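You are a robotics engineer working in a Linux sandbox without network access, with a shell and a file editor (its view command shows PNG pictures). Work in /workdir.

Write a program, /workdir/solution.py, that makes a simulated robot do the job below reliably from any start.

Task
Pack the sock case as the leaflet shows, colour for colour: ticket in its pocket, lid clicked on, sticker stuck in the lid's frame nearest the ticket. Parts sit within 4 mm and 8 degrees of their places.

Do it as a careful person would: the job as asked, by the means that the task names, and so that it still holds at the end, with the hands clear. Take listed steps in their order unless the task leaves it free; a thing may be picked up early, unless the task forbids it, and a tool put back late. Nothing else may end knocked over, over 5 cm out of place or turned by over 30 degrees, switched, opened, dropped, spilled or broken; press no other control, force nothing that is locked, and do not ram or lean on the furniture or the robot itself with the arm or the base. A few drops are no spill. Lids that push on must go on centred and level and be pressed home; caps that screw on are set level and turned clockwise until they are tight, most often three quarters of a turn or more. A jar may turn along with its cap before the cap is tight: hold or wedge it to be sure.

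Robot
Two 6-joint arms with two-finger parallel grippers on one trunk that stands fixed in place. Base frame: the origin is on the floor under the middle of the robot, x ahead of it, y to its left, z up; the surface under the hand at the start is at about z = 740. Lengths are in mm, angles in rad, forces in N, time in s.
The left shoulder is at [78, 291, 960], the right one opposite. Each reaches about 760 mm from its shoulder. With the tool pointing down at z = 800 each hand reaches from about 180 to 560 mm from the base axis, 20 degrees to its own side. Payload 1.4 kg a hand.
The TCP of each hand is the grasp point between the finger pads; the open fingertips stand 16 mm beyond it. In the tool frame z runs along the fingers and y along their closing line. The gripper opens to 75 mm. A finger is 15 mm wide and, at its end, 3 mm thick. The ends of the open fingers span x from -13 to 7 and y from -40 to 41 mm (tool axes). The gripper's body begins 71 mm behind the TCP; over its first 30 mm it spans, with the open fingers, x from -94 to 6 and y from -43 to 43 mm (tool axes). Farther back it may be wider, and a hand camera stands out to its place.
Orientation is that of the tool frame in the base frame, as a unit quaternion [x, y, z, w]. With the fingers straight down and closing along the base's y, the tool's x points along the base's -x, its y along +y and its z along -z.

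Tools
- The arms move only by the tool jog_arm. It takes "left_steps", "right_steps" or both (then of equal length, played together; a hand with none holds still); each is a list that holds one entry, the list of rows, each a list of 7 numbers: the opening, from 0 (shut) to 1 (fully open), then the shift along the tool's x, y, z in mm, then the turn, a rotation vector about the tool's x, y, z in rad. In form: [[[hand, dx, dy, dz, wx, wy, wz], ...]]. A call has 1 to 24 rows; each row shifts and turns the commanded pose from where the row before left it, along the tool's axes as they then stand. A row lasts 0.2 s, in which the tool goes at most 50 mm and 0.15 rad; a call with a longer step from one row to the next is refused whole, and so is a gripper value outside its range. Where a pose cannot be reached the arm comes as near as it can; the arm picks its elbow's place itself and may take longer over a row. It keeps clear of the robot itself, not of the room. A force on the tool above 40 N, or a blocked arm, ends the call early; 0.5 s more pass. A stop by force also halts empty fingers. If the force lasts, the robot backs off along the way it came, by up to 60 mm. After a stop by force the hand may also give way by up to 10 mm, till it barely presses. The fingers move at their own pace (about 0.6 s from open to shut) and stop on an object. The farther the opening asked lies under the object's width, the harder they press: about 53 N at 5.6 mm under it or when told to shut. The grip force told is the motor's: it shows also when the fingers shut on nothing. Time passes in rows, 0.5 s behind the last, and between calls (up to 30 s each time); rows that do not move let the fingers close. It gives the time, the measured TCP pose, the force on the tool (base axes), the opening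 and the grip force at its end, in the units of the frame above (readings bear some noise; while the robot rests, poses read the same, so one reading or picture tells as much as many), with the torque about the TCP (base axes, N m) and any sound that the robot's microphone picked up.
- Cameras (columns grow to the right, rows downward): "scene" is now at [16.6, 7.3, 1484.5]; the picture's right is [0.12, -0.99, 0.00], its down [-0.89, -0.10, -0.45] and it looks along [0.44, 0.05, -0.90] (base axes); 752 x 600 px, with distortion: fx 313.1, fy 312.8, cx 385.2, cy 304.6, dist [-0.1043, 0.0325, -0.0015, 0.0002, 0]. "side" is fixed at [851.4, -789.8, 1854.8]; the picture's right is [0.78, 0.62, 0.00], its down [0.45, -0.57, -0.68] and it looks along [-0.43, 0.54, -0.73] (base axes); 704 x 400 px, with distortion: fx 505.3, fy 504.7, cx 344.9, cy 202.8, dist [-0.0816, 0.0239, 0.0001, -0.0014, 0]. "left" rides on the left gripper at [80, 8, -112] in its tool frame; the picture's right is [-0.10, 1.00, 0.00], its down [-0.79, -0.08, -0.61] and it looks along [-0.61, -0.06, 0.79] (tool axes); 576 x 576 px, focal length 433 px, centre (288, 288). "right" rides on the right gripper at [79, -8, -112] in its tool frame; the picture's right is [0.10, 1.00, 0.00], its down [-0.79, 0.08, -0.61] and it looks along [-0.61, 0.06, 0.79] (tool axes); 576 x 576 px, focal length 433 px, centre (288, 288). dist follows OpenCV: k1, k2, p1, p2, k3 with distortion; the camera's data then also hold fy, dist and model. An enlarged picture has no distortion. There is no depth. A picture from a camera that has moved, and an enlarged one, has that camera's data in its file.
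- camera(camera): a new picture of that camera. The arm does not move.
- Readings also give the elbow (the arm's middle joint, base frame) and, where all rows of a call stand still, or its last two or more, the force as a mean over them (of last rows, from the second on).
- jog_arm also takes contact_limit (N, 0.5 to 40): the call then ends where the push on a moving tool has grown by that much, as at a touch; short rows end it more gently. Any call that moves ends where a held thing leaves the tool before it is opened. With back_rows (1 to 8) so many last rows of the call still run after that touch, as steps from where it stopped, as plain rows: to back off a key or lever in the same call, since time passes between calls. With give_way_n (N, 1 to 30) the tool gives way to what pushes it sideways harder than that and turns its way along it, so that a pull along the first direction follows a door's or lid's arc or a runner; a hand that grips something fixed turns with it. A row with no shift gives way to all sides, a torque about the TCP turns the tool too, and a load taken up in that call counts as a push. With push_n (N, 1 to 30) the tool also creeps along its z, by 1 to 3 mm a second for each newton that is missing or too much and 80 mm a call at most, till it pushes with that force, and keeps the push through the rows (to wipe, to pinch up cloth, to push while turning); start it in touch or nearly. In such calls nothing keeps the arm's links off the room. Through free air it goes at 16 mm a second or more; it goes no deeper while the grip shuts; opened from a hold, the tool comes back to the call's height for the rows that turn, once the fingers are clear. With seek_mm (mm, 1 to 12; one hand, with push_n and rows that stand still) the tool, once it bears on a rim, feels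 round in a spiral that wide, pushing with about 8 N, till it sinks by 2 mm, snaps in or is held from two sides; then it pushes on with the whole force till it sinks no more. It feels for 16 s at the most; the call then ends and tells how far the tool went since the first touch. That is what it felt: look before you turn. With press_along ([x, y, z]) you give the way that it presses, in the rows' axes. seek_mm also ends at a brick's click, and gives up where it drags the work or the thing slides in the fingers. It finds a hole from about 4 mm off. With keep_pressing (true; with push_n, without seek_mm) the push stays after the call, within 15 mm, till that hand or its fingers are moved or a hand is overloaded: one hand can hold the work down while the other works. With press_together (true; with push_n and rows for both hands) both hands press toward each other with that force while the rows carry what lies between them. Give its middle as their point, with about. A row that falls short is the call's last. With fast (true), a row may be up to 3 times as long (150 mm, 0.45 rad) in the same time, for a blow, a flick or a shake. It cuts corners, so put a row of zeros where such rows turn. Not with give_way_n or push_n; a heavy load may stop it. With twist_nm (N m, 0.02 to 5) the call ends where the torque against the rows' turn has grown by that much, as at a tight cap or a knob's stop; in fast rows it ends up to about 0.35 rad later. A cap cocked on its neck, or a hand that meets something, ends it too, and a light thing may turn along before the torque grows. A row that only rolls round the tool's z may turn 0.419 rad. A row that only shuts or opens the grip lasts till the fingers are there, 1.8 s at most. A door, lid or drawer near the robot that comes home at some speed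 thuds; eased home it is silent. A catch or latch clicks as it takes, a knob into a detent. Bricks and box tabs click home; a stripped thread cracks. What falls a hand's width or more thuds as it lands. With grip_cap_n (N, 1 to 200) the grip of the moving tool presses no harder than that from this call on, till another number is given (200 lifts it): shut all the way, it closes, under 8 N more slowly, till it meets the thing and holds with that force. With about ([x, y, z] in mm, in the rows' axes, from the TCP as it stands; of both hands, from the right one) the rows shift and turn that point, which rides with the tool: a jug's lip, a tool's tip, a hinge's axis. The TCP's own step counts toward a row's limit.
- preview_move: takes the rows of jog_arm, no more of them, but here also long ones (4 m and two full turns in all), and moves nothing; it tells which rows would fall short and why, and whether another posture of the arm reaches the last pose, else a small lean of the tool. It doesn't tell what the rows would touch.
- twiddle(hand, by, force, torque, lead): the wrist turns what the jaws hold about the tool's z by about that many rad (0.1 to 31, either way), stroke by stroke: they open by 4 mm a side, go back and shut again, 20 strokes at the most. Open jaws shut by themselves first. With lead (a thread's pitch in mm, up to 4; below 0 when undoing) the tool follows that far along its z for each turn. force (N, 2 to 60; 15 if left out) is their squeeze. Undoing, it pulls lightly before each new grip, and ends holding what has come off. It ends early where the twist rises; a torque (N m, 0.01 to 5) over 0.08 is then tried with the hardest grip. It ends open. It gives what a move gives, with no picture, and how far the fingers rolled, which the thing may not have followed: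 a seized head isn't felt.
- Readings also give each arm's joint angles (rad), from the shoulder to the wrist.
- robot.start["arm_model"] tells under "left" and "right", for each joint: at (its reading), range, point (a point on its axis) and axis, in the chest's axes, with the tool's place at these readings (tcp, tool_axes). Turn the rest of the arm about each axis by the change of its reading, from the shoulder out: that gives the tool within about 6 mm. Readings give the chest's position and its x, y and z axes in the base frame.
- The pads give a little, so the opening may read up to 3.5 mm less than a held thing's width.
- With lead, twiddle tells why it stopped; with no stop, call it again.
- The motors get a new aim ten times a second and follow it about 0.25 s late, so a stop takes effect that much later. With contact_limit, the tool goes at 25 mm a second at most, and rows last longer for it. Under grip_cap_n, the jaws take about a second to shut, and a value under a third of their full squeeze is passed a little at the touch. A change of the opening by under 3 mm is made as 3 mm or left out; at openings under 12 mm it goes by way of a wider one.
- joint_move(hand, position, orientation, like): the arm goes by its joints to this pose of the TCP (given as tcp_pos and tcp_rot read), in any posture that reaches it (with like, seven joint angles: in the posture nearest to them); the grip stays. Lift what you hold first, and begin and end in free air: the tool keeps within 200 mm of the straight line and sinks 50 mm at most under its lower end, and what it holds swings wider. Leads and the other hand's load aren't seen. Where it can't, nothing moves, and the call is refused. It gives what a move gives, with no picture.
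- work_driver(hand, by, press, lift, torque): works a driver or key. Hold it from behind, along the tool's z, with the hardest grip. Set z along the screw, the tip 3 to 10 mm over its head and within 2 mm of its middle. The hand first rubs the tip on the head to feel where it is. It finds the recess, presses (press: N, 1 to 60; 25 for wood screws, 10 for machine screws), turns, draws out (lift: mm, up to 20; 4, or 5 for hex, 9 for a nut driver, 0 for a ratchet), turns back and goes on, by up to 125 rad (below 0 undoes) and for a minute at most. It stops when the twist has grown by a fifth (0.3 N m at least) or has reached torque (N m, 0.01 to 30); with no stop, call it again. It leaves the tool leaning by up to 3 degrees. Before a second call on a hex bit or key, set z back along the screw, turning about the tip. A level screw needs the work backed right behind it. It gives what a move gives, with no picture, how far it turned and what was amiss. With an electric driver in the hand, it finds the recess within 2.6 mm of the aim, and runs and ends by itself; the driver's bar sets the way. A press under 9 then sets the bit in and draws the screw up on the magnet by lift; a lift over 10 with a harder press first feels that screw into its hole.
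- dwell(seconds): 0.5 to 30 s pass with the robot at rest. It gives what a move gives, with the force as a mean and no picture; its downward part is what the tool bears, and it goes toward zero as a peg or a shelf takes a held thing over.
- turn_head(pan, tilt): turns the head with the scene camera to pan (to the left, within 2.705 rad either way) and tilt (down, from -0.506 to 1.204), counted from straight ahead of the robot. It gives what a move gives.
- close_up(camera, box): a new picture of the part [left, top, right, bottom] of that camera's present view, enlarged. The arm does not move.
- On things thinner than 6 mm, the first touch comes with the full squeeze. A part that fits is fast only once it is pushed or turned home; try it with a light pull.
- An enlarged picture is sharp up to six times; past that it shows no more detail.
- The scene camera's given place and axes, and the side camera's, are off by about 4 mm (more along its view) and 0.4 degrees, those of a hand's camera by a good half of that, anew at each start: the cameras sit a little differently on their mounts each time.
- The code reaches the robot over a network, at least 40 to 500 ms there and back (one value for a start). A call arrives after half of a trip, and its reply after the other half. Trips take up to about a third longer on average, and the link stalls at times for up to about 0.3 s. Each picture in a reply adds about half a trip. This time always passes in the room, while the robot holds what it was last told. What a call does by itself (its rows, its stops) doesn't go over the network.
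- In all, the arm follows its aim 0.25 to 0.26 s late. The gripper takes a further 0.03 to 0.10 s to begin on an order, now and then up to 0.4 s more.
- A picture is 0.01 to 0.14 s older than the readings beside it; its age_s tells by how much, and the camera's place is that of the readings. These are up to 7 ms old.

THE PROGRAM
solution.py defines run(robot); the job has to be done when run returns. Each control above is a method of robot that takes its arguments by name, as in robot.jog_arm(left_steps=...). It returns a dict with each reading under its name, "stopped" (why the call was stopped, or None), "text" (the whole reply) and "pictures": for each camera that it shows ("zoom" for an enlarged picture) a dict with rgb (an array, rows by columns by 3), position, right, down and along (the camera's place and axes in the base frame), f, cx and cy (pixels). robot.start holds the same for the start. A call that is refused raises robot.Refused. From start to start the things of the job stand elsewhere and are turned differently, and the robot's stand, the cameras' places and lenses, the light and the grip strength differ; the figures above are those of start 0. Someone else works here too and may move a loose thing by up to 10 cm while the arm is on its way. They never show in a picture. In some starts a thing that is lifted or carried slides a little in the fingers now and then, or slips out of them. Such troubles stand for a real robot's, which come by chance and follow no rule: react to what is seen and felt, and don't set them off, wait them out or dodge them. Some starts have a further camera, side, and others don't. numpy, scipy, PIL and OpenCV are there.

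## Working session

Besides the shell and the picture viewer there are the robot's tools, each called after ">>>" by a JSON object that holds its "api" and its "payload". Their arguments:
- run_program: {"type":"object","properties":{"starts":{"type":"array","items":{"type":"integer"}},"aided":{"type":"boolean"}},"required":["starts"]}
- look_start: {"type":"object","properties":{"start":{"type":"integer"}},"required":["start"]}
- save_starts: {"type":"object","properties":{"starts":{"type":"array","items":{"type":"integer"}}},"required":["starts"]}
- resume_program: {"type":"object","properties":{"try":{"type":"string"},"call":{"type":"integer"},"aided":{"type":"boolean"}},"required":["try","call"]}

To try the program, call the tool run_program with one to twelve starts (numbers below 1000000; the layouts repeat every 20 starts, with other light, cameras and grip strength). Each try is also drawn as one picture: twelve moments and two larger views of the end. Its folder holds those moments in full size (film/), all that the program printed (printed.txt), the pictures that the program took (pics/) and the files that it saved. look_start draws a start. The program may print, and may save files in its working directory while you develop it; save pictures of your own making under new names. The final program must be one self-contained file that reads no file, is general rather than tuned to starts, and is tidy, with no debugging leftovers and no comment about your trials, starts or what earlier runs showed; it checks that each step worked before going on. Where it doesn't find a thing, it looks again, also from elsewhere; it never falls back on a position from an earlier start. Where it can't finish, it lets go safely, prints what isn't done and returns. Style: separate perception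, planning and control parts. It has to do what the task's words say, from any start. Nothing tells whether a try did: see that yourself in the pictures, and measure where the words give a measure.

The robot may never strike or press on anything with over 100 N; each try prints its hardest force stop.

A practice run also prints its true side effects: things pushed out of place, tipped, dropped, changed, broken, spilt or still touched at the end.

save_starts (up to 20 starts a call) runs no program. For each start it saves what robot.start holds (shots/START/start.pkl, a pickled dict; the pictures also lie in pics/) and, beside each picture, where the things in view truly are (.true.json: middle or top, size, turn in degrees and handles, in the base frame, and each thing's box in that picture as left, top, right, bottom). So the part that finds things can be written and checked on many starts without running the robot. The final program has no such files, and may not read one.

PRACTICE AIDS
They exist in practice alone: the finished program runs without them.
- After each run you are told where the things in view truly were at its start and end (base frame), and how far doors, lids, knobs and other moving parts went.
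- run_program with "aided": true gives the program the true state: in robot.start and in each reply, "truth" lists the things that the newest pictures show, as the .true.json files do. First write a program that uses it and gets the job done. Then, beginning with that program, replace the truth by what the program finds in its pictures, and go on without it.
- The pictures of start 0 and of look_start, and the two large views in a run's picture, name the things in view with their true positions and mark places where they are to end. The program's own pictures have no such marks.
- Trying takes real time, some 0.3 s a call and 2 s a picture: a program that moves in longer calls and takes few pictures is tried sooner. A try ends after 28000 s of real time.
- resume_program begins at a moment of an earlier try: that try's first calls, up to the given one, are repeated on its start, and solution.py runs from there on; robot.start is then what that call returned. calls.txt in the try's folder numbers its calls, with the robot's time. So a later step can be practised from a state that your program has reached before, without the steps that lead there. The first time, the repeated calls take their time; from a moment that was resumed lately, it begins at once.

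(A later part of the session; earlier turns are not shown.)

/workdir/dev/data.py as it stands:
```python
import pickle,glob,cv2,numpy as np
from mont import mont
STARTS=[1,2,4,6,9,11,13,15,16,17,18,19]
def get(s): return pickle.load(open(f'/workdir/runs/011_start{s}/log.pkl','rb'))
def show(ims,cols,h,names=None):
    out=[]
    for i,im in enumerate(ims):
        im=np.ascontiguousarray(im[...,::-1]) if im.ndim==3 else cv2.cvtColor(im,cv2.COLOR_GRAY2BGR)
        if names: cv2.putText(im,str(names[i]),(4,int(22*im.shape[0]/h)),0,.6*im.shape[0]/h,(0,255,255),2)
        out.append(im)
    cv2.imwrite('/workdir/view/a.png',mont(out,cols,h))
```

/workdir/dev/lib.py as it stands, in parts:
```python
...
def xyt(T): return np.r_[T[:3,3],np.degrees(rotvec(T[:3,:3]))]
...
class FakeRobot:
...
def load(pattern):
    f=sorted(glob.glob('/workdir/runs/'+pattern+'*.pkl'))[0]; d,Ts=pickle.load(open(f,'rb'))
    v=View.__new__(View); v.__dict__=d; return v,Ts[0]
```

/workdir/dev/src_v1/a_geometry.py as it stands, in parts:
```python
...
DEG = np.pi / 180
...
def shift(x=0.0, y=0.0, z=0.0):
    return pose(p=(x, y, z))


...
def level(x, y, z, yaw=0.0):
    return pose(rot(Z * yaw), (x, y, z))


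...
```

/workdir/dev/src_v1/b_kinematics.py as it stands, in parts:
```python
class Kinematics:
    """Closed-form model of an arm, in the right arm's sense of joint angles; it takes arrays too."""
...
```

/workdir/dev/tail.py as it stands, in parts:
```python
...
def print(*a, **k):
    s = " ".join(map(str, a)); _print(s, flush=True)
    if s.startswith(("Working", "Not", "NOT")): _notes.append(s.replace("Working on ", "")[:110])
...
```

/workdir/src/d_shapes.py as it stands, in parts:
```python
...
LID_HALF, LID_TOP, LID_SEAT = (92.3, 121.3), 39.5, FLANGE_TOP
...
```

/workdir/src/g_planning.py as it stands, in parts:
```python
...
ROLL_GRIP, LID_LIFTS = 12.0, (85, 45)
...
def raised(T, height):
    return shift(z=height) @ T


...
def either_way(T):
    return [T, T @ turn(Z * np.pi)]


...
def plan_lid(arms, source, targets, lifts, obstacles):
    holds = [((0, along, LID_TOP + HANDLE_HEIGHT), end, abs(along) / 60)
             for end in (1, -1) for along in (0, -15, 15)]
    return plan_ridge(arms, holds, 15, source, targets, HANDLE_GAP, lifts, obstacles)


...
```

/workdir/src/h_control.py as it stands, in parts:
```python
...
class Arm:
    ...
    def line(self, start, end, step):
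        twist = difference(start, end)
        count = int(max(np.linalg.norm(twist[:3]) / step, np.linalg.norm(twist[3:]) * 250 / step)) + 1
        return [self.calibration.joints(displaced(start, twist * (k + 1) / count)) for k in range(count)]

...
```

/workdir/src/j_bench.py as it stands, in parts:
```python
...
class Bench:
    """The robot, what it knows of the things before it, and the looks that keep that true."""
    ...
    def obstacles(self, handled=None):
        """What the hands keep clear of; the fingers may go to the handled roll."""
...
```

```bash
cd /workdir; sed -n 1,330p src/k_*.py
```

```text
class Load:
    """A thing in a hand: its pose there, and its place in the case's frame."""

    def __init__(self, arm, held, place):
        self.arm, self.held, self.place = arm, held, place

    @property
    def pose(self):
        return self.arm.pose @ self.held

    def hand(self, T):
        """The hand's pose that brings the thing to T."""
        return T @ inverse(self.held)

    def check(self, view, shape, what, slip, least=0.5):
        """Measures anew where the thing lies in the hand; slip is its doubt in the hand's axes."""
        hand = self.arm.pose
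        root = carry(self.pose[:3, 3] - hand[:3, 3]) @ spread(*slip, axes=hand)
        fit, slid = (locate(view, shape, self.pose, scale * root, draws=2500, first=10) for scale in (1, 3))
        print("   held", round(fit.share, 2), fit.count, xyt(inverse(self.pose) @ fit.T), "|", slid.count, xyt(inverse(self.pose) @ slid.T))  #D
        if slid.count > 1.15 * fit.count + 3:
            fit = slid
        dump("held", view, (shape, fit.T))  #D
        if fit.share < least:
            raise Trouble(f"the {what} isn't seen in the {self.arm.side} hand")
        self.held = inverse(hand) @ fit.T


def feasible(move, what):
    print("  plan", what, move.arm.side, round(move.merit, 2), "pitch", round(np.arccos(-move.pick[2, 2]) / DEG))  #D
    if move.merit <= -0.1:
        raise Trouble(f"no hand can move the {what}")
    return move


def close_on(arm, T, axes, widths, what, force=200.0, within=(0.8, 2, 1.5, 1.5, 0.7, 0.6)):
    """Lowers the open hand to a grasp and shuts it; returns where it stood just before."""
    opened = arm.opening * arm.FULL_GAP
    arm.move(raised(T, 22), step=10)
    arm.settle(raised(T, 22), 2 * np.array(within), axes=axes, tries=4)
    arm.move(T, step=8)
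    if not arm.settle(T, within, axes=axes) and np.linalg.norm(difference(arm.pose, T)[:3]) > 5:
        raise Trouble(f"the fingers don't get round the {what}")
    before = arm.pose
    arm.grip(0, force)
    print("   gap", arm.gap, xyt(inverse(T) @ arm.pose))  #D
    if not widths[0] < arm.gap < widths[1]:
        arm.grip(opened)
        raise Trouble(f"the fingers missed the {what}")
    return before


def pinched(hand, T, grasp):
    """The pose in the hand of a thing at T, which the shutting fingers centre and square up."""
    off = difference(grasp, inverse(T) @ hand)
    return inverse(displaced(grasp, off * (0, 1, 1, 1, 0, 0)))


def slide(bench, move, shape, T, gap, widths, what):
    """Slides a thing at T over the mat."""
    arm = feasible(move, what).arm
    arm.grip(gap)
    arm.travel(raised(move.pick, 45), TRAVEL_HEIGHT)
    seen = arm.sight(arm.look(), shape, T, spread(2, 2, yaw=1), what, 0.35) @ inverse(T)
    close_on(arm, seen @ move.pick, np.eye(4), widths, what, within=(1.5, 1.5, 1.5, 2, 2, 2))
    try:
        arm.move(seen @ move.place, step=5, free=False)
        arm.settle(seen @ move.place, (2, 2, 2, 2, 2, 2), tries=4)
    finally:
        arm.grip(gap)
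    arm.move(raised(arm.pose, 30), step=10, free=False)
    bench.park(arm)


class Preparation:
    """Finds the things, learns the arms' errors, and slides within reach what lies beyond it."""

    name = "the things found and within reach"

    def __init__(self, bench):
        self.bench, self.calibrated = bench, []

    def take(self):
        bench = self.bench
        bench.find_case()
        bench.find_rack()
        bench.find_lid()
        bench.find_block()
        bench.find_rolls()
        for arm in bench.arms:
            if arm not in self.calibrated:
                bench.calibrate(arm)
                self.calibrated.append(arm)
                bench.park(arm)
        if not self.case_tried and self.case_ease() < 0.3:
            self.draw_case_in()
        if not self.rack_tried and self.rack_ease() < EASY:
            self.push_rack_out()

    case_tried = rack_tried = False

    def case_ease(self):
        bench = self.bench
        return plan_lid(bench.arms, bench.lid, either_way(bench.case @ shift(z=LID_SEAT)), LID_LIFTS,
                        bench.obstacles()).merit

    def rack_ease(self):
        bench = self.bench
        return plan_card(bench.arms, TICKET, bench.rack @ TICKET.in_rack, [bench.case @ POCKET],
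                         bench.obstacles()).merit

    def draw_case_in(self):
        bench = self.bench
        front = POCKET_FRONT - apply(inverse(bench.case), bench.block[:3, 3])[0] - BLOCK_HALF[0]
        nearer = np.clip(front - 6, 0, 33)
        vector = bench.case[:3, :3] @ (-nearer, -np.sqrt(44 ** 2 - nearer ** 2), 0)
        move = plan_case_slide(bench.arms, bench.case, vector, bench.obstacles())
        slide(bench, move, CASE, bench.case, RIM_GAP, (0.5, 6), "case")
        self.case_tried, bench.case = True, pose(p=vector) @ bench.case
        bench.find_case()

    def push_rack_out(self):
        bench = self.bench
        farther = np.clip(205 - apply(bench.rack, TICKET.in_rack[:3, 3])[0], 10, 40)
        gap = apply(inverse(bench.rack), bench.lid[:3, 3])[0] - LID_HALF[0] - RACK_HALF[0]
        if gap < farther + 1:
            target = shift(farther + 4 - gap) @ bench.lid
            move = plan_lid(bench.arms, bench.lid, [target], (40, 40), bench.obstacles())
            slide(bench, move, LID, bench.lid, HANDLE_GAP, HANDLE_WIDTHS, "lid")
            bench.lid = target
            bench.find_lid()
        move = plan_rack_slide(bench.arms, bench.rack, bench.racked[1], X * farther, bench.obstacles())
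        slide(bench, move, rack_shape(bench.racked), bench.rack, CARD_GAP, CARD_WIDTHS, "rack")
        self.rack_tried, bench.rack = True, shift(farther) @ bench.rack
        bench.find_rack()

    def done(self):
        return len(self.calibrated) == 2


class CardStep:
    """A card goes from the rack into a narrow place, its near corner first."""

    def __init__(self, bench, card, places, mouth, play):
        self.bench, self.card, self.places, self.mouth, self.play = bench, card, places, mouth, play
        self.name = f"the {card.name} in its place"

    def take(self):
        bench, card = self.bench, self.card
        bench.find_case()
        bench.find_rack()
        source = bench.rack @ card.in_rack
        move = feasible(plan_card(bench.arms[::-1], card, source, [bench.case @ T for T in self.places],
                                  bench.obstacles()), card.name)
        arm, grasp = move.arm, inverse(source) @ move.pick
        arm.grip(CARD_GAP)
        arm.travel(raised(move.pick, 50), TRAVEL_HEIGHT)
        view = arm.look()
        source = arm.sight(view, rack_shape(bench.racked), bench.rack, spread(2, 2, yaw=1), "rack",
                           0.3) @ card.in_rack
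        fit = locate(view, card.racked, source, spread(1, 2, 0.5, 0.3, 0.5, 0.4), draws=1500, first=8)
        print("   racked", round(fit.share, 2), fit.count, xyt(inverse(source) @ fit.T))  #D
        dump("racked", view, (card.racked, fit.T))  #D
        if fit.share < 0.4:
            raise Trouble(f"the {card.name} isn't seen in the rack")
        hand = close_on(arm, fit.T @ grasp, fit.T, CARD_WIDTHS, card.name)
        bench.racked = [other for other in bench.racked if other is not card]
        load = Load(arm, pinched(hand, fit.T, grasp), inverse(bench.case) @ move.place @ inverse(grasp))
        return load

    def aim(self, load, case, side, gap, height, tilt=0.0):
        """The hand's pose with the card's near lower corner that far from its end of the place."""
        end = np.sign(inverse(load.held)[1, 3])
        corner = shift(0, end * self.card.length / 2, 0)
        return load.hand(case @ load.place @ shift(side, end * (self.play - gap), height) @ corner
                         @ turn(-X * end * tilt) @ inverse(corner))

    def hover(self, load, gap, tilt):
        """Brings the card over its place, measures both there, and returns the case's pose."""
        bench, arm = self.bench, load.arm
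        if arm.pose[2, 3] < TRAVEL_HEIGHT - 60:
            arm.move(raised(arm.pose, 35), step=8, free=False)
        arm.travel(self.aim(load, bench.case, 0, gap, self.mouth + 16, tilt), TRAVEL_HEIGHT + 15)
        view = arm.look()
        load.check(view, self.card.held, self.card.name, (1.3, 0.15, 1.3, 0.1, 1.2, 0.1), 0.35)
        return bench.sight_case(arm, view, [apply(load.pose, self.card.corners())])

    def steady(self, load, case, T, within, tries=10):
        end = np.sign(inverse(load.held)[1, 3])
        corner = apply(load.held, Y * end * self.card.length / 2)
        return load.arm.settle(T, within, corner, case @ load.place, tries)

    def height(self, load, case):
        """How far the card's higher lower corner is over its seat."""
        print("   height", xyt(inverse(case @ load.place) @ load.pose), load.arm.force)  #D
        return apply(inverse(case @ load.place) @ load.pose, self.card.corners()[::2])[:, 2].max()

    def let_go(self, arm):
        arm.relax()
        arm.grip(CARD_GAP)
        arm.move(raised(arm.pose, 30), step=10, free=False)


class DividerStep(CardStep):
    def __init__(self, bench, card, place, gate):
        span = CASE_INNER[1] if abs(place[0, 0]) > 0.5 else CASE_INNER[0]
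        super().__init__(bench, card, either_way(place), CASE_RIM - CASE_FLOOR, span - card.length / 2)
        self.gate = gate

    def put(self, load):
        arm, tilt, mouth = load.arm, 14 / self.card.length, self.mouth
        case = self.hover(load, 2.5, tilt)

        def aim(*where):
            return self.aim(load, case, *where)

        arm.move(aim(0, 2.5, mouth + 4, tilt), step=5)
        self.steady(load, case, aim(0, 2.5, mouth + 4, tilt), (0.8, 0.9, 1.5, 0.7, 0.7, 0.3))
        arm.move(aim(0, 2.5, mouth - 5, tilt), step=4, free=False)
        self.steady(load, case, aim(0, 2.5, mouth - 5, tilt), (1, 1.3, 1.5, 1, 1, 0.3), 3)
        arm.move(aim(0, -1, mouth - 6, tilt), aim(0, -0.5, mouth - 7), step=3, free=False)
        for sweep in (1.2, 2.5, 4.0):
            arm.move(aim(0, 0, self.gate), step=4, free=False)
            self.steady(load, case, aim(0, 0, self.gate), (0.6, 2.5, 1.5, 0.6, 0.8, 0.25), 6)
            arm.move(*[aim(sweep * side, 0, self.gate - 4 - 2 * k)
                       for k, side in enumerate((0, 1, -1, 1, -1, 0))], step=2, free=False)
            arm.move(aim(0, 0, -3), step=5, free=False)
            if self.height(load, case) < 5:
                return self.let_go(arm)
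        raise Trouble(f"the {self.card.name} doesn't go down")

    def done(self):
        bench = self.bench
        bench.find_case()
        seat = bench.case @ self.places[0]
        fit = locate(bench.scene.latest, self.card.top, seat, spread(1.5, 1, 4, 2, 0, 0.7, seat), draws=2000)
        off = np.abs(apply(inverse(seat) @ fit.T, self.card.corners()) - self.card.corners()).max()
        print("  seated", round(fit.share, 2), xyt(inverse(seat) @ fit.T), round(off, 1))  #D
        dump("seated", bench.scene.latest, (self.card.top, fit.T))  #D
        return True


class TicketStep(CardStep):
    def __init__(self, bench):
        super().__init__(bench, TICKET, [POCKET], POCKET_TOP - POCKET[2, 3], SLOT_HALF - TICKET.length / 2)

    def put(self, load):
        arm, tilt, mouth = load.arm, 9 * DEG, self.mouth
        case = self.hover(load, 6, tilt)

        def aim(*where):
            return self.aim(load, case, *where)

        for sweep in (0.8, 2.0, 3.2):
            arm.move(aim(0, 6, mouth + 3, tilt), step=4)
            self.steady(load, case, aim(0, 6, mouth + 3, tilt), (0.4, 1.5, 1.2, 1, 1, 0.5))
            arm.look()  #D
            arm.move(*[aim(sweep * side, 6, mouth - 1 - k, tilt)
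                       for k, side in enumerate((0, 1, -1, 1, -1, 0))], step=2, free=False)
            self.height(load, case)  #D
            arm.move(aim(0, -1, mouth - 6, tilt), aim(0, -0.5, mouth - 8), aim(0, 0, -3), step=3, free=False)
            if self.height(load, case) < 6:
                self.bench.ticket_in = True
                return self.let_go(arm)
        raise Trouble("the ticket doesn't go into its pocket")

    def done(self):
        self.bench.find_case()
        return self.bench.ticket_in


class RollStep:
    """A roll of one colour goes into the middle of its cell."""

    def __init__(self, bench, colour, cell):
        self.bench, self.colour, self.cell = bench, colour, cell
        self.name = f"a {colour} roll in its cell"
        self.released = self.off = None
        self.tolerance = 2.3

    def take(self):
        bench = self.bench
        if self.off is not None:
            return self.centre()
        bench.find_case()
        bench.find_rolls()
        rolls = [roll for roll in bench.loose if roll.colour == self.colour]
        if not rolls:
            raise Trouble(f"no {self.colour} roll is found")
        target = apply(bench.case, self.cell[:3, 3])
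        move, roll = max(((plan_roll(bench.arms, roll.T[:3, 3], [target], bench.obstacles(roll)), roll)
                          for roll in rolls), key=lambda choice: choice[0].score)
        what = f"{self.colour} roll"
        arm, grasp = feasible(move, what).arm, inverse(roll.T) @ move.pick
        arm.grip(ROLL_GAPS[0])
        arm.travel(raised(move.pick, 50), TRAVEL_HEIGHT)
        view = arm.look()
        seen = arm.sight(view, roll_shape(view, roll.T), roll.T, spread(2, 2, 1, yaw=4), what, 0.3)
        aim = pose(p=(seen - roll.T)[:3, 3]) @ move.pick
        hand = close_on(arm, aim, aim, ROLL_WIDTHS, what, ROLL_GRIP, (2, 1.5, 2, 1.2, 1.2, 5))
        held = inverse(hand) @ pose(roll.T[:3, :3], seen[:3, 3])
        held[1, 3] = 0
        bench.loose.remove(roll)
        return Load(arm, held, inverse(bench.case) @ move.place @ inverse(grasp))

    def put(self, load):
        bench, arm = self.bench, load.arm
        arm.travel(load.hand(raised(bench.case @ load.place, 76)), TRAVEL_HEIGHT)
        view = arm.look()
        load.check(view, roll_shape(view, load.pose), f"{self.colour} roll", (2.5, 0.5, 2.5, 0.5, 1, 2), 0.25)
        case = bench.sight_case(arm, view, [roll_outline(load.pose)])
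        seat = load.hand(case @ load.place)
        self.seen = case; print("   yaw", round(heading(arm.pose) / DEG)); arm.jog([[arm.opening, 0, 0, 0, 0, 0, 0]], grip_cap_n=ROLL_GRIP); tr("hover", load, case)  #D
        arm.move(raised(seat, 49), step=8)
        arm.settle(raised(seat, 49), (1.2, 1.2, 2, 1.5, 1.5, 8), load.held[:3, 3])
        arm.move(raised(seat, 10), step=8, free=False)
        tr("down", load, case)  #D
        if (arm.pose - seat)[2, 3] > 25:
            raise Trouble(f"the {self.colour} roll doesn't go into its cell")
        self.set_down(load, seat)

    def set_down(self, load, seat):
        arm = load.arm
        arm.settle(raised(seat, 3.5), (0.8, 0.8, 1.5, 1.5, 1.5, 8), load.held[:3, 3], tries=6)
        tr("settled", load, self.seen)  #D
        self.released = load, inverse(self.bench.case) @ pose(p=Z * (seat - arm.pose)[2, 3]) @ arm.pose
        arm.grip(ROLL_GAPS[1])
        tr("open", load, self.seen)  #D
        arm.move(raised(arm.pose, 35), step=10, free=False)
```

```bash
cd /workdir; sed -n 331,600p src/k_*.py; cat dev/tail.py dev/build.sh dev/log.sh dev/prep.py dev/resume.py dev/lib.py
```

```text
    def centre(self):
        """Takes the roll again as it was let go, and shifts it by what it lies off."""
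        (load, hand), case = self.released, self.bench.case
        arm, off, self.off = load.arm, self.off, None
        arm.travel(raised(case @ hand, 35), TRAVEL_HEIGHT)
        close_on(arm, case @ hand, case @ hand, ROLL_WIDTHS, f"{self.colour} roll", ROLL_GRIP, (1, 1, 2, 1.2, 1.2, 3))
        seat = pose(p=-case[:3, :3] @ off) @ arm.pose
        load.held = inverse(arm.pose) @ pose(p=case[:3, :3] @ off) @ self.seen @ load.place  #D
        arm.move(raised(seat, 5), step=2, free=False)
        self.set_down(load, seat)

    def done(self):
        bench = self.bench
        if self.released is None:
            return False
        bench.find_case()
        view, top = bench.scene.latest, bench.case @ self.cell @ shift(z=GROOVE_TOP)
        tops = find_spirals(view, top, (8, 8))
        print("  cell", [(round(a, 2), xyt(inverse(top) @ T)[:2], roll_colour(view, T, bench.white)) for a, T in tops])  #D
        if not tops:
            return False
        off = (inverse(top) @ tops[0][1])[:3, 3]
        bench.packed = [cell for cell in bench.packed if cell is not self.cell]
        if np.linalg.norm(off) > self.tolerance:
            self.off = off
            return False
        self.tolerance = 2.9
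        bench.packed.append(self.cell)
        return True


class Recheck:
    """Rolls that later ones have nudged are centred again."""

    name = "all rolls in the middle of their cells"

    def __init__(self, bench, steps):
        self.bench, self.steps, self.amiss = bench, steps, []

    def take(self):
        for step in self.amiss:
            perform(self.bench, step)

    def done(self):
        self.amiss = [step for step in self.steps if not step.done()]
        return not self.amiss


class LidStep:
    """The lid goes over one corner of the case first, then down level, and is pressed home."""

    name = "the lid clicked on"

    def __init__(self, bench):
        self.bench, self.clicked = bench, False

    def take(self):
        bench = self.bench
        bench.find_case()
        bench.find_lid()
        move = feasible(plan_lid(bench.arms[::-1], bench.lid, either_way(bench.case @ shift(z=LID_SEAT)),
                                 LID_LIFTS, bench.obstacles()), "lid")
        arm, grasp = move.arm, inverse(bench.lid) @ move.pick
        arm.grip(HANDLE_GAP)
        arm.travel(raised(move.pick, 55), TRAVEL_HEIGHT)
        lid = arm.sight(arm.look(), LID, bench.lid, spread(2, 2, 1, yaw=0.5), "lid")
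        hand = close_on(arm, lid @ grasp, lid, HANDLE_WIDTHS, "lid's handle", within=(1, 2, 1.2, 0.8, 0.8, 0.8))
        return Load(arm, pinched(hand, lid, grasp), inverse(bench.case) @ move.place @ inverse(grasp))

    def put(self, load):
        bench, arm = self.bench, load.arm
        signs = np.array([1.0, -np.sign(arm.kinematics.base[1]), 0])
        corner = pose(p=signs * (*CASE_OUTER, 0) + Z * LID_SEAT)

        def aim(case, out, height, rise):
            """The lid's leading corner that far out and over the rim, its neighbours higher by rise."""
            tilt = rise / 2 * np.array([-signs[1] / CASE_OUTER[1], signs[0] / CASE_OUTER[0], 0])
            return load.hand(case @ pose(p=out * signs + Z * (CASE_RIM - LID_SEAT + height)) @ corner
                             @ turn(tilt) @ inverse(corner) @ load.place)

        over = aim(bench.case, 0, 32, 0)
        if np.linalg.norm((arm.pose - over)[:2, 3]) > 30:
            arm.move(arm.highest(arm.pose, max(arm.pose[2, 3], over[2, 3] + 12)), step=10, free=False)
            arm.move(arm.highest(over, over[2, 3] + 12), step=20)
        arm.move(over, step=10)
        view = arm.look()
        load.check(view, LID, "lid", (2, 0.5, 1.5, 0.6, 1.5, 0.6))
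        case = bench.sight_case(arm, view, least=0.2)
        centre = load.held[:3, 3]
        arm.move(aim(case, 3, 4, 10), step=5)
        arm.settle(aim(case, 3, 4, 10), (0.8, 0.8, 1.2, 0.4, 0.4, 0.25), centre, case)
        arm.move(aim(case, 3, -6, 10), step=3, free=False)
        arm.settle(aim(case, 3, -6, 10), (1.2, 1.2, 1.2, 0.5, 0.5, 0.3), centre, case, 3)
        bench.scene.look(bench.case, (135, 150), 100)  #D
        arm.move(aim(case, -2.5, -6, 10), aim(case, -2, -8, 0), aim(case, 0, -13, 0), step=2.5, free=False)
        print("   down", xyt(inverse(case @ load.place) @ load.pose), arm.force)  #D
        heights = apply(inverse(case @ load.place) @ load.pose, lattice((-90, 90), (-120, 120), (0,)))[:, 2]
        if heights.max() > 8:
            raise Trouble("the lid rests on the case's rim")
        try:
            self.clicked = arm.press(34, centre, until=("snap", "click"))
            print("   snap", self.clicked, xyt(inverse(case @ load.place) @ load.pose), arm.force)  #D
        finally:
            arm.grip(HANDLE_GAP)
        bench.lid = bench.case @ load.place
        arm.look()  #D
        arm.move(raised(arm.pose, 35), step=10, free=False)

    def done(self):
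        self.bench.find_case()
        self.bench.find_lid()
        print("  lid", xyt(inverse(self.bench.case) @ self.bench.lid))  #D
        return self.clicked


class StickerStep:
    """The sticker is peeled off its block by its free end, laid far end first, and pressed."""

    name = "the sticker stuck in its frame"
    PEEL_TILT, LAY_TILT, FREE = 60 * DEG, 30 * DEG, 55.0

    def __init__(self, bench):
        self.bench = bench

    def frame(self, lid):
        """The lid's frame that is nearest the ticket, in the case's sense."""
        back = np.sign(lid[:3, 0] @ self.bench.case[:3, 0])
        return lid @ turn(Z * np.pi * (back < 0)) @ shift(-FRAME_X, 0, LID_TOP)

    def take(self):
        bench, arm = self.bench, self.bench.left
        bench.find_block()
        source = locate(bench.scene.latest, STICKER, bench.block @ STICKER_ON_BLOCK, spread(4, 4, yaw=3)).T
        print("  sticker", xyt(inverse(bench.block) @ source))  #D

        def hand(y, z, gap):
            return scooping(source, self.PEEL_TILT, y, z, gap)

        arm.grip(STICKER_GAP)
        arm.travel(hand(48, 22, STICKER_GAP), TRAVEL_HEIGHT + 30)
        source = arm.sight(arm.look(), STICKER, source, spread(2, 2, 1, yaw=1), "sticker")
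        arm.move(hand(44, 8, STICKER_GAP), hand(31, -14, STICKER_GAP), step=5)
        arm.settle(hand(28, -14, STICKER_GAP), (1.2, 1.2, 1.5, 1.5, 1.5, 1.5))
        arm.move(hand(22, 0, 30), step=4, gap=30, free=False, grip_cap_n=20)
        arm.move(hand(15, 7, 0), step=4, gap=0, free=False)
        arm.grip(0, 20)
        print("   gap", arm.gap, xyt(inverse(hand(15, 7, 0)) @ arm.pose))  #D
        arm.move(hand(4, 25, 0), hand(-6, 44, 0), hand(0, 75, 0), step=4, free=False)
        return Load(arm, inverse(scooping(np.eye(4), 0, self.FREE - STICKER_HALF[1], 0, 0)), None)

    def put(self, load):
        bench, arm = self.bench, load.arm
        far = shift(y=-STICKER_HALF[1])

        def aim(frame, height, free=None):
            """The sticker tipped up about its far end, or with only a free length off the lid."""
            lying = 0 if free is None else self.FREE - free
            return load.hand(frame @ shift(0, lying, height) @ far @ turn(X * self.LAY_TILT)
                             @ shift(y=-lying) @ inverse(far))

        arm.travel(aim(self.frame(bench.lid), 25), TRAVEL_HEIGHT)
        frame = self.frame(arm.sight(arm.look(), LID, bench.lid, spread(1, 1, yaw=0.5), "lid"))
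        tip = apply(load.held, far[:3, 3])
        arm.move(aim(frame, 8), step=4)
        arm.settle(aim(frame, 8), (0.7, 0.7, 1.2, 1, 1, 0.7), tip)
        view = bench.scene.look(frame @ shift(z=-10), (60, 80), 60)
        arm.look()  #D
        true = self.frame(bench.lid) @ inverse(frame)
        cover_gripper(view, true @ arm.pose, arm.gap)
        fit = locate(view, STICKER, true @ load.pose, spread(2, 3, 0.5, 2, 1, 2), draws=2000)
        print("   sticker held", round(fit.share, 2), fit.count, xyt(inverse(true @ load.pose) @ fit.T))  #D
        dump("stheld", view, (STICKER, fit.T))  #D
        arm.move(aim(frame, -2), step=3, free=False)
        arm.look()  #D
        arm.move(aim(frame, 0, 20), step=3, free=False)
        arm.look()  #D
        arm.grip(14)
        arm.move(frame @ shift(0, 25, 4) @ inverse(frame) @ arm.pose, step=3, free=False)
        arm.move(raised(arm.pose, 50), free=False)
        self.done()  #D
        self.press()

    def press(self):
        """Presses the sticker down with the shut fingertips, from its far end to its near one."""
        bench = self.bench
        bench.stand_back()
        ends = apply(self.frame(bench.lid), [(0, -27, 0), (0, 28, 0)])
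        move = feasible(plan_press(bench.arms, *ends, bench.obstacles()), "fingertips onto the sticker")
        arm = move.arm
        arm.grip(0)
        arm.travel(raised(move.pick, 40), TRAVEL_HEIGHT)
        seen = arm.sight(arm.look(), LID, bench.lid, spread(1, 1, yaw=0.5), "lid", 0.3) @ inverse(bench.lid)
        for share in np.linspace(0, 1, 5):
            spot = seen @ pose(p=share * (ends[1] - ends[0])) @ move.pick
            arm.move(raised(spot, 9), step=8, free=False)
            arm.move(raised(spot, -13), step=4, free=False)
            print("   pressed", xyt(inverse(spot) @ arm.pose)[:3], arm.force)  #D
            arm.move(raised(spot, 12), step=8, free=False)
        arm.move(raised(arm.pose, 30), free=False)
        arm.grip(CARD_GAP)

    def done(self):
        bench = self.bench
        bench.stand_back()  #D
        bench.find_lid()
        frame = self.frame(bench.lid)
        fit = locate(bench.scene.latest, STICKER, frame, spread(4, 4, yaw=4))
        print("  sticker", round(fit.share, 2), xyt(inverse(frame) @ fit.T))  #D
        dump("stuck", bench.scene.latest, (STICKER, fit.T))  #D
        return True


def leaflet_steps(bench):
    """The steps in the leaflet's order; its rows of rolls run from the back, each from the left."""
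    rows = (("teal", "white", "white", "teal"), ("red", "yellow", "red", "yellow"),
            ("black", "black", "blue", "blue"))
    steps = [Preparation(bench)]
    steps += [DividerStep(bench, card, level(x, 0, CASE_FLOOR), 38)
              for card, x in zip(LONG_DIVIDERS, (29, -29))]
    steps += [DividerStep(bench, card, level(0, y, CASE_FLOOR, np.pi / 2), 26)
              for card, y in zip(SHORT_DIVIDERS, (58, 0, -58))]
    rolls = [RollStep(bench, colour, shift(x, y, CASE_FLOOR + ROLL_HALF))
             for x, row in zip((58, 0, -58), rows) for y, colour in zip((87, 29, -29, -87), row)]
    return steps + rolls + [Recheck(bench, rolls), TicketStep(bench), LidStep(bench), StickerStep(bench)]


def perform(bench, step, attempts=6):
    """Takes, puts and looks till the step is seen to be done; after trouble it looks afresh."""
    load = None
    for attempt in range(attempts):
        try:
            bench.stand_back()
            if load is not None and load.arm.holds():
                bench.find_case()
            else:
                load = step.take()
            if load is not None:
                step.put(load)
            bench.stand_back()
            if step.done():
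                return True
        except (Trouble, bench.robot.Refused) as trouble:
            print(f"Working on {step.name}: {trouble}")
    return False


def run(robot):
    bench = Bench(robot)
    steps = leaflet_steps(bench)
    import pickle; pickle.dump(robot.start, open("start.pkl", "wb"))  #D
    for index, step in enumerate(steps):
        print("==", index, step.name, max(a.time for a in bench.arms))  #D
        keep(bench, steps, index)  #D
        if not perform(bench, step):
            print("Not done:", "; ".join(step.name for step in steps[index:]))
            if bench.left.holds() or bench.right.holds() or index == 0: return  #D
            continue  #D
            return


def keep(bench, steps, index):  #D
    import pickle  #D
    skip = ("robot", "kinematics", "calibration", "trail")  #D
    arms = [({k: v for k, v in a.__dict__.items() if k not in skip}, {k: v for k, v in a.calibration.__dict__.items() if k not in skip}, a.trail.__dict__) for a in bench.arms]  #D
    state = {k: v for k, v in bench.__dict__.items() if k not in ("robot", "left", "right", "arms", "scene", "racked", "loose")}  #D
    state["rolls"] = [(s.released and (s.released[0].arm.side, s.released[0].held, s.released[0].place, s.released[1]), getattr(s, "seen", None), s.tolerance) for s in steps[6:18]]  #D
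    pickle.dump((arms, state, bench.scene.correction, [c.slot for c in bench.racked], max(a.time for a in bench.arms)), open("state%02d.pkl" % index, "wb"))  #D

_run, _print, _notes = run, print, []
def print(*a, **k):
    s = " ".join(map(str, a)); _print(s, flush=True)
    if s.startswith(("Working", "Not", "NOT")): _notes.append(s.replace("Working on ", "")[:110])
def run(robot):
    try: _run(robot)
    finally: _print(" " * 2600 + "\n".join(_notes[:12]))
#!/bin/bash
cd /workdir; if [ "$1" = final ]; then cat src/*.py | grep -v '#D$' | cat -s | python3 -c "
import sys,re; s=sys.stdin.read(); s=re.sub(r'\n+(?=(class |def |# ===.*\n# [A-Z]|# ---.*\n# [A-Z]))','\n\n\n',s); print(s.rstrip())" > solution.py; else cat src/*.py > solution.py; [ -n "$1" ] && cat dev/$1 >> solution.py; cat dev/tail.py >> solution.py; fi; python3 -m py_compile solution.py
#!/bin/bash
# log.sh RUN [first step [last step]]
f=$(ls -d /workdir/runs/$1* | head -1); [ -d /workdir/runs/$1 ] && f=/workdir/runs/$1
awk -v a=${2:-0} -v b=${3:-99} '/^== /{n=$2} n>=a && n<=b' $f/printed.txt | grep -v "^        " | sed 's/  */ /g; s/np.float64//g; s/array//g; s/\[ /[/g; s/ \]/]/g' | cut -c1-170
import sys,glob,json,pickle,os,re,shutil
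d=glob.glob('/workdir/runs/'+sys.argv[1]+('' if '_' in sys.argv[1] else '*'))[0]; i=int(sys.argv[2]); only=[int(x) for x in sys.argv[3:]]
json.dump([d,i,only],open('/workdir/dev/resume.json','w'))
if not os.path.exists(d+'/start.pkl'): shutil.copy('/workdir/shots/%s/start.pkl'%d.split('start')[-1],d)
os.system('/workdir/dev/build.sh resume.py')
t=pickle.load(open(d+'/state%02d.pkl'%i,'rb'))[-1]
L=open(d+'/calls.txt').read().split('\n'); k=[j for j,l in enumerate(L) if re.search(r'\b%s'%re.escape('%.1f'%t),l)]
print(d,t); [print(l[:100]) for j in k[-1:] for l in L[j-1:j+3]]


class Proxy:
    def __init__(s, robot, start): s._r, s.start = robot, start
    def __getattr__(s, k): return getattr(s._r, k)
def run(robot):
    import pickle, json
    folder, first, only = json.load(open("/workdir/dev/resume.json"))
    bench = Bench(Proxy(robot, pickle.load(open(folder + "/start.pkl", "rb"))))
    arms, state, bench.scene.correction, slots, _ = pickle.load(open(folder + "/state%02d.pkl" % first, "rb"))
    pickle.dump(bench.robot.start, open("start.pkl", "wb"))
    for arm, (a, c, t) in zip(bench.arms, arms):
        arm.__dict__.update(a); arm.calibration.__dict__.update(c); arm.trail.__dict__.update(t)
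    bench.__dict__.update(state); bench.racked = [c for c in bench.racked if c.slot in slots]
    steps = leaflet_steps(bench)
    for s, (r, seen, tol) in zip(steps[6:18], state.get("rolls", [])):
        s.seen, s.tolerance = seen, tol
        if r: s.released = Load(getattr(bench, r[0]), r[1], r[2]), r[3]
    bench.packed = [s.cell for s in steps[6:18] if any(np.allclose(c, s.cell) for c in bench.packed)]
    for index, step in enumerate(steps):
        if index < first or (only and index not in only): continue
        print("==", index, step.name, max(a.time for a in bench.arms))
        keep(bench, steps, index)
        if not perform(bench, step):
            print("NOT DONE", step.name)
            if bench.left.holds() or bench.right.holds(): return
import glob,pickle,time,sys
exec(''.join(open(f).read() for f in sorted(glob.glob('/workdir/src/*.py'))))
from data import *
np.set_printoptions(suppress=True,precision=2,linewidth=170)
def overlay(view,shape,T,k=1,im=None):
    im=cv2.resize(view.rgb,None,fx=k,fy=k,interpolation=cv2.INTER_CUBIC) if im is None else im
    P,uv,n=project_edges(view,shape.seen_from(view,T),T); ok=view.shows(uv)
    off=edge_offsets(view.feature(shape.feature),uv,n,3,shape.contrast)
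    for u,o,s in zip(uv,off,ok):
        if np.abs(u).max()<3000: cv2.circle(im,(int((u[0]*k-.5)*16),int((u[1]*k-.5)*16)),20,(0,0,255) if not s else (0,255,0) if abs(o)<1 else (255,0,0),-1,cv2.LINE_AA,4)
    return im
def xyt(T): return np.r_[T[:3,3],np.degrees(rotvec(T[:3,:3]))]
CAL=pickle.load(open('/workdir/dev/cal.pkl','rb'))
def sview(k,name,sc=None):
    v=View((sc or get(k)[2])[name]); v.T=CAL[k]['C']@v.T; return v
def planim(v,T,x0,x1,y0,y1,z,res=.25,gamma=.7,grid=10):
    xs=np.arange(x1,x0,-res)-res/2; ys=np.arange(y1,y0,-res)-res/2
    P=np.stack([*np.meshgrid(xs,ys,indexing='ij'),np.full((len(xs),len(ys)),z)],-1)
    im=(255*(v.sample(v.rgb,apply(T,P))/255.)**gamma).astype(np.uint8)
    for x in np.arange(np.ceil(x0/grid)*grid,x1,grid):
        r=int((x1-x)/res); cv2.line(im,(0,r),(8,r),(0,255,255)); cv2.putText(im,'%d'%x,(9,r+4),0,.35,(0,255,255))
        for y in np.arange(np.ceil(y0/grid)*grid,y1,grid): cv2.circle(im,(int((y1-y)/res),r),1,(0,255,255),-1)
    for y in np.arange(np.ceil(y0/grid/2)*grid*2,y1,grid*2): cv2.putText(im,'%d'%y,(int((y1-y)/res)-10,10),0,.35,(0,255,255))
    return im
LAYOUT={0:(0,0),3:(0,0),5:(0,0),7:(0,0),16:(0,0),19:(0,0),4:(0,50),10:(0,50),6:(0,-50),2:(0,-100),8:(0,-100),9:(0,-100),1:(100,100),13:(100,100),18:(100,100),11:(-50,100),12:(-50,100),14:(-50,100),15:(-50,-100),17:(-50,50)}
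class FakeRobot:
    def __init__(s,start): s.start=start
def arms_of(k):
    r=FakeRobot(get(k)[0]); out=[]
    for side in ('left','right'):
        a=Arm(r,side); c=CAL[k][side]; a.calibration.x,a.calibration.root=c[0],c[1]; out.append(a)
    return out
def load(pattern):
    f=sorted(glob.glob('/workdir/runs/'+pattern+'*.pkl'))[0]; d,Ts=pickle.load(open(f,'rb'))
    v=View.__new__(View); v.__dict__=d; return v,Ts[0]
```

```bash
cd /workdir; dev/log.sh 024_start4 19 | head -120; ls runs/024_start4 | head -20; ls runs/024_start4/film
```

```text
== 19 the ticket in its place 1402.5
 find case [457.8 38.3 749. 0. 0. -0.1] 0.88
 find rack [285.8 -262.3 749. 0. 0. 0.9] 0.78
 plan ticket right 1.0 pitch 5
 sight rack 0.92 195 [-5.1 1.3 2.1 -0.2 0.6 0.2]
 racked 0.85 46 [0.7 -0. -0. 0. -0.1 0.2]
 settle 0 [-0.3 0.1 -1.6 0.2 -0.2 0.2]
 settle 0 [0.5 1.7 0.4 -0.3 0.1 0.1]
 gap 0.5 [1.8 0.5 0.3 0.1 -0.3 0.1]
 held 0.54 30 [0.1 1.5 0.1 0.5 -0. 0.] | 38 [0.3 13.8 2.2 3.5 0.1 0.2]
 sight case 0.87 52 [-1.1 1.6 0.5 0.1 0.2 0.1]
 settle 10 [-0.4 0.4 -0.2 -0. 0.4 0.1]
 height [-1. 4.7 31. 9.2 -0.5 0.4] [0.5 -0.4 9.7]
 height [-0.4 5.2 27. 1.3 -0.9 0.5] [-3.2 -4.8 13.6]
 settle 10 [2.2 1.6 -0. -0.3 -0.8 -0.1]
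 height [-0.3 3.1 29.3 8.9 0.1 -0.4] [-4. 0.5 2.]
 height [-1.3 2.7 6. 0.5 0.1 -0.3] [-2.2 0. 3.]
 settle 4 [0.1 0.1 -0.7 -0.1 0.6 0.1]
 height [-1.5 2.7 31.4 8.5 0.1 -0.] [-6.3 -5.6 4.6]
 height [-1.1 4. 29. 0.9 -0.2 0.1] [2. 2.4 16.8]
Working on the ticket in its place: the ticket doesn't go into its pocket
 find case [458.5 38.7 749. 0. 0. -0.2] 0.87
 held 0.9 38 [-0. 0.4 0.1 -0. 0. 0.] | 40 [-0.2 0.2 -0.7 -1. 0.2 0.1]
 sight case 0.83 43 [-0.5 1.6 0.7 0.1 0.2 0.2]
 settle 3 [-0.1 -0.4 -0.1 -0.1 0.2 -0.1]
 height [-0.6 5.7 31.5 9.5 -0.7 0.3] [0. -1.5 7.2]
 height [2.8 3.8 26.6 0.9 -1.6 0.1] [0.1 2.2 14.6]
 settle 4 [0.3 -0.8 -0.5 -0. 0.2 -0.1]
 height [-0.4 4.6 31.3 9.5 -0.3 0.1] [-4.1 -3.5 6.6]
 height [1. 4.5 26.7 1.1 -1.3 0.2] [2.1 2.7 17.5]
 settle 1 [-0.4 0.2 -0.5 -0.3 -0.1 0.1]
 height [1.2 2.4 30.9 8.8 -0.5 -0.3] [-3.6 -2.3 5.6]
 height [1.4 3.6 26.3 0.4 -1.4 -0.1] [2. 2.6 16.3]
Working on the ticket in its place: the ticket doesn't go into its pocket
 find case [458.8 38.5 749. 0. 0. -0.1] 0.87
 held 0.85 35 [-0. 0.5 0.2 0.1 0. 0.] | 38 [-0.1 -0.4 -0.8 -1.2 0.1 0.1]
 sight case 0.81 39 [-1. 1.7 0.8 0.1 0.2 0.1]
 settle 2 [-0.4 -0. -0.3 -0.2 0.1 0.1]
 height [0.4 5. 32. 9.3 -0.1 -0.] [-2. -3.5 6.2]
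 height [2.4 4.2 26.4 0.5 -1.4 -0.] [1.2 3.2 15.9]
 settle 2 [-0.2 0.5 -0.4 0.2 0.2 -0.1]
 height [0. 6. 31.2 9.7 0. 0.] [-5.6 -4.7 5.4]
 height [1.6 5.7 26.7 1.2 -0.9 0.3] [1.7 3.5 16.6]
 settle 1 [-0.1 -0.9 -0.6 -0.2 -0.3 0.2]
 height [1.6 4. 31.4 9.5 -0.6 -0.2] [-4.4 -2.6 4.9]
 height [3.3 4.5 26.8 1.4 -1.1 -0.] [-0.6 0.9 14.3]
Working on the ticket in its place: the ticket doesn't go into its pocket
 find case [459. 38.5 749. 0. 0. -0.1] 0.87
 held 0.9 37 [-0.1 0.4 0.2 0. 0. 0.] | 37 [-0.1 0.6 0.2 -0.5 0.1 0.]
 sight case 0.81 39 [-0.7 0.8 0.6 0.1 0.2 0.1]
 settle 4 [-0.4 -0.8 -0.1 -0.2 -0.2 -0.1]
 height [0.5 5. 31.8 9.5 -0.6 -0.1] [-2.7 -3.4 4.9]
 height [2.7 4.4 27.1 1. -1.3 -0.1] [0.2 1.8 13.7]
 settle 4 [0.4 0.1 -0.5 -0.1 -0.4 0.1]
 height [1.1 2.6 31.2 8.9 -0.3 -0.2] [-6.4 -6.3 5.3]
 height [2.8 4.9 26.7 0.9 -1.4 0.1] [-0.1 2.2 15.1]
 settle 1 [-0. 0. -1. -0.1 -0. -0.2]
 height [0.5 3.1 31.5 8.5 -0.4 -0.3] [-6.2 -5.4 4.1]
 height [2.3 4.4 26.5 0.9 -1.3 -0.1] [0.1 1.1 14.1]
Working on the ticket in its place: the ticket doesn't go into its pocket
 find case [459.3 38.5 749. 0. 0. -0.1] 0.88
 held 0.39 17 [0.1 0.2 -0.1 0. -0. -0.] | 45 [-0.1 -13.4 -2.2 -4. -0.1 -0.2]
 sight case 0.82 42 [-0.3 1.7 0.7 0.1 0.2 0.2]
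 settle 2 [-0. 0.3 -0.9 0.5 -0.3 0.]
 height [3.1 9.6 29.8 10.2 -0.8 0.1] [1.1 0.3 4.5]
 height [6.6 2.6 25.6 0.9 -1.9 -0.] [-0.2 -0.3 13.1]
 settle 10 [-0. -1.5 -0.6 -0.1 0.1 0.]
 height [1.5 4.6 24.9 9.4 0.2 0.1] [-3.6 -2.4 0.4]
 height [1.3 0.3 2.8 0.4 0.4 -0.] [1.3 0.5 6.7]
 find case [459.4 38.5 749. 0. 0. -0.] 0.84
== 20 the lid clicked on 1852.0
 find case [459.4 38.5 749. 0. 0. -0.] 0.84
 find lid [462.9 -272. 749. 0. 0. -0.4] 0.39
 find lid [463.2 -242.1 749. 0. 0. -0.4] 1.0
 plan lid right 0.9 pitch 20
 sight lid 0.94 188 [-4.9 2.4 -1. 0.1 0.4 0.2]
 settle 2 [-0. 0.5 -1.3 0.1 0.4 0.]
 settle 4 [-0.9 -0.3 0. -0.2 0.4 0.1]
 gap 15.6 [-0.9 -1.8 -1.1 0.7 -0.2 -0.1]
 ASTRAY [3. -111. 243. -126. 5. 14.]
Working on the lid clicked on: the right arm didn't get where it was sent
Working on the lid clicked on: the right arm can't reach there
Working on the lid clicked on: the right arm can't reach there
Working on the lid clicked on: the right arm can't reach there
Working on the lid clicked on: the right arm can't reach there
Working on the lid clicked on: the right arm can't reach there
Not done: the lid clicked on; the sticker stuck in its frame
the ticket in its place: the ticket doesn't go into its pocket
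the ticket in its place: the ticket doesn't go into its pocket
the ticket in its place: the ticket doesn't go into its pocket
the lid clicked on: the right arm didn't get where it was sent
the lid clicked on: the right arm can't reach there
the lid clicked on: the right arm can't reach there
the lid clicked on: the right arm can't reach there
the lid clicked on: the right arm can't reach there
the lid clicked on: the right arm can't reach there
Not done: the lid clicked on; the sticker stuck in its frame
calls.txt
d001_case.pkl
d001_case.png
d002_rack.pkl
d002_rack.png
d003_lid.pkl
d003_lid.png
d004_sticker's block.pkl
d004_sticker's block.png
d005_cal.pkl
d005_cal.png
d006_cal.pkl
d006_cal.png
d007_cal.pkl
d007_cal.png
d008_cal.pkl
d008_cal.png
d009_cal.pkl
d009_cal.png
d010_cal.pkl
00_0s.png
01_63s.png
02_117s.png
03_174s.png
04_282s.png
05_444s.png
06_684s.png
07_895s.png
08_1108s.png
09_1303s.png
10_1609s.png
11_1892s.png
```

```bash
cd /workdir; tail -22 runs/024_start4/calls.txt | cut -c1-260; ls runs/024_start4 | tail -12; ls runs/024_start4/pics | tail -5
```

```text
809 1852.0 s jog_arm
810 1852.4 s close_up
811 1853.2 s close_up
812 1854.1 s close_up
813 1854.9 s close_up
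814 1856.1 s close_up
815 1858.3 s jog_arm
816 1864.0 s jog_arm
817 1867.8 s jog_arm
818 1868.2 s camera
819 1870.8 s jog_arm
820 1872.3 s jog_arm
821 1873.7 s jog_arm
822 1875.8 s jog_arm
823 1877.3 s jog_arm
824 1878.7 s jog_arm
825 1880.2 s jog_arm
826 1881.7 s jog_arm
827 1883.4 s jog_arm
828 1886.9 s jog_arm
829 1891.2 s jog_arm
830 1892.3 s joint_move
state09.pkl
state10.pkl
state11.pkl
state12.pkl
state13.pkl
state14.pkl
state15.pkl
state16.pkl
state17.pkl
state18.pkl
state19.pkl
state20.pkl
877_zoom.png
878_zoom.json
878_zoom.png
882_right.json
882_right.png
```

View /workdir/runs/024_start4/film/11_1892s.png

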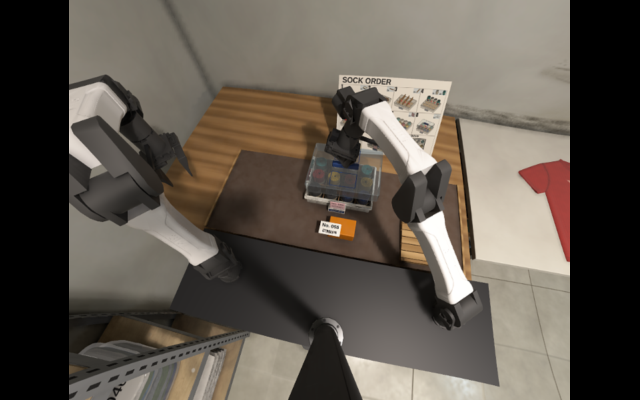

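```bash
cd /workdir/dev; cat > t9.py <<'E'
from lib import *
def bench_of(run,i):
    folder='/workdir/runs/'+run
    b=Bench(FakeRobot(pickle.load(open(folder+'/start.pkl','rb'))))
    arms,state,b.scene.correction,slots,_=pickle.load(open(folder+'/state%02d.pkl'%i,'rb'))
    for arm,(a,c,t) in zip(b.arms,arms):
        arm.__dict__.update(a); arm.calibration.__dict__.update(c); arm.trail.__dict__.update(t)
    b.__dict__.update(state); b.racked=[c for c in b.racked if c.slot in slots]
    return b
E
cat t9.py | sed 1d >> lib.py
cat > t9.py <<'E'
from lib import *
b=bench_of('024_start4',20)
b.lid=level(463.2,-242.1,749,-0.4*DEG)
m=plan_lid(b.arms[::-1],b.lid,either_way(b.case@shift(z=LID_SEAT)),LID_LIFTS,b.obstacles())
arm=m.arm
print(xyt(m.pick),xyt(m.place),m.merit)
A=raised(m.pick,95); B=raised(m.place,55)
for q in arm.line(m.pick,A,20)+arm.line(A,B,20): print(np.round(q,2), round(q[2]-Kinematics.BEND,2))
print(arm.kinematics.limits)
E
python3 t9.py; ls /workdir/runs/024_start4/*.json /workdir/runs/024_start4/*.txt
```

```text
[ 463.16 -247.96  810.02 -115.97  116.78   20.45] [ 459.41   32.66  850.22 -116.36  116.44   20.52] 0.8963609052572977
[ 0.1   0.6   1.62  0.87 -0.33 -1.52] 1.38
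[ 0.1   0.57  1.59  0.93 -0.33 -1.52] 1.34
[ 0.1   0.55  1.54  1.   -0.33 -1.52] 1.3
[ 0.1   0.53  1.5   1.06 -0.33 -1.52] 1.25
[ 0.1   0.52  1.44  1.13 -0.33 -1.52] 1.2
[ 0.15  0.52  1.44  1.12 -0.33 -1.47] 1.2
[ 0.19  0.53  1.43  1.1  -0.33 -1.42] 1.19
[ 0.24  0.54  1.41  1.09 -0.33 -1.38] 1.17
[ 0.28  0.55  1.39  1.09 -0.32 -1.33] 1.15
[ 0.33  0.57  1.37  1.08 -0.32 -1.28] 1.12
[ 0.37  0.59  1.33  1.08 -0.31 -1.24] 1.09
[ 0.41  0.61  1.29  1.08 -0.31 -1.2 ] 1.05
[ 0.45  0.64  1.25  1.08 -0.3  -1.16] 1.01
[ 0.49  0.67  1.2   1.09 -0.3  -1.12] 0.96
[ 0.52  0.71  1.14  1.1  -0.29 -1.08] 0.9
[ 0.56  0.75  1.07  1.12 -0.29 -1.05] 0.82
[ 0.59  0.8   0.98  1.15 -0.28 -1.01] 0.74
[ 0.63  0.85  0.88  1.18 -0.27 -0.98] 0.64
[ 0.66  0.92  0.76  1.23 -0.27 -0.95] 0.52
[ 0.69  1.01  0.58  1.3  -0.26 -0.92] 0.34
[[-2.58  3.02]
 [-1.54  2.06]
 [ 0.39  3.05]
 [-1.54  1.54]
 [-1.54  1.54]
 [-2.06  2.06]]
/workdir/runs/024_start4/calls.txt
/workdir/runs/024_start4/printed.txtls: cannot access '/workdir/runs/024_start4/*.json': No such file or directory
```

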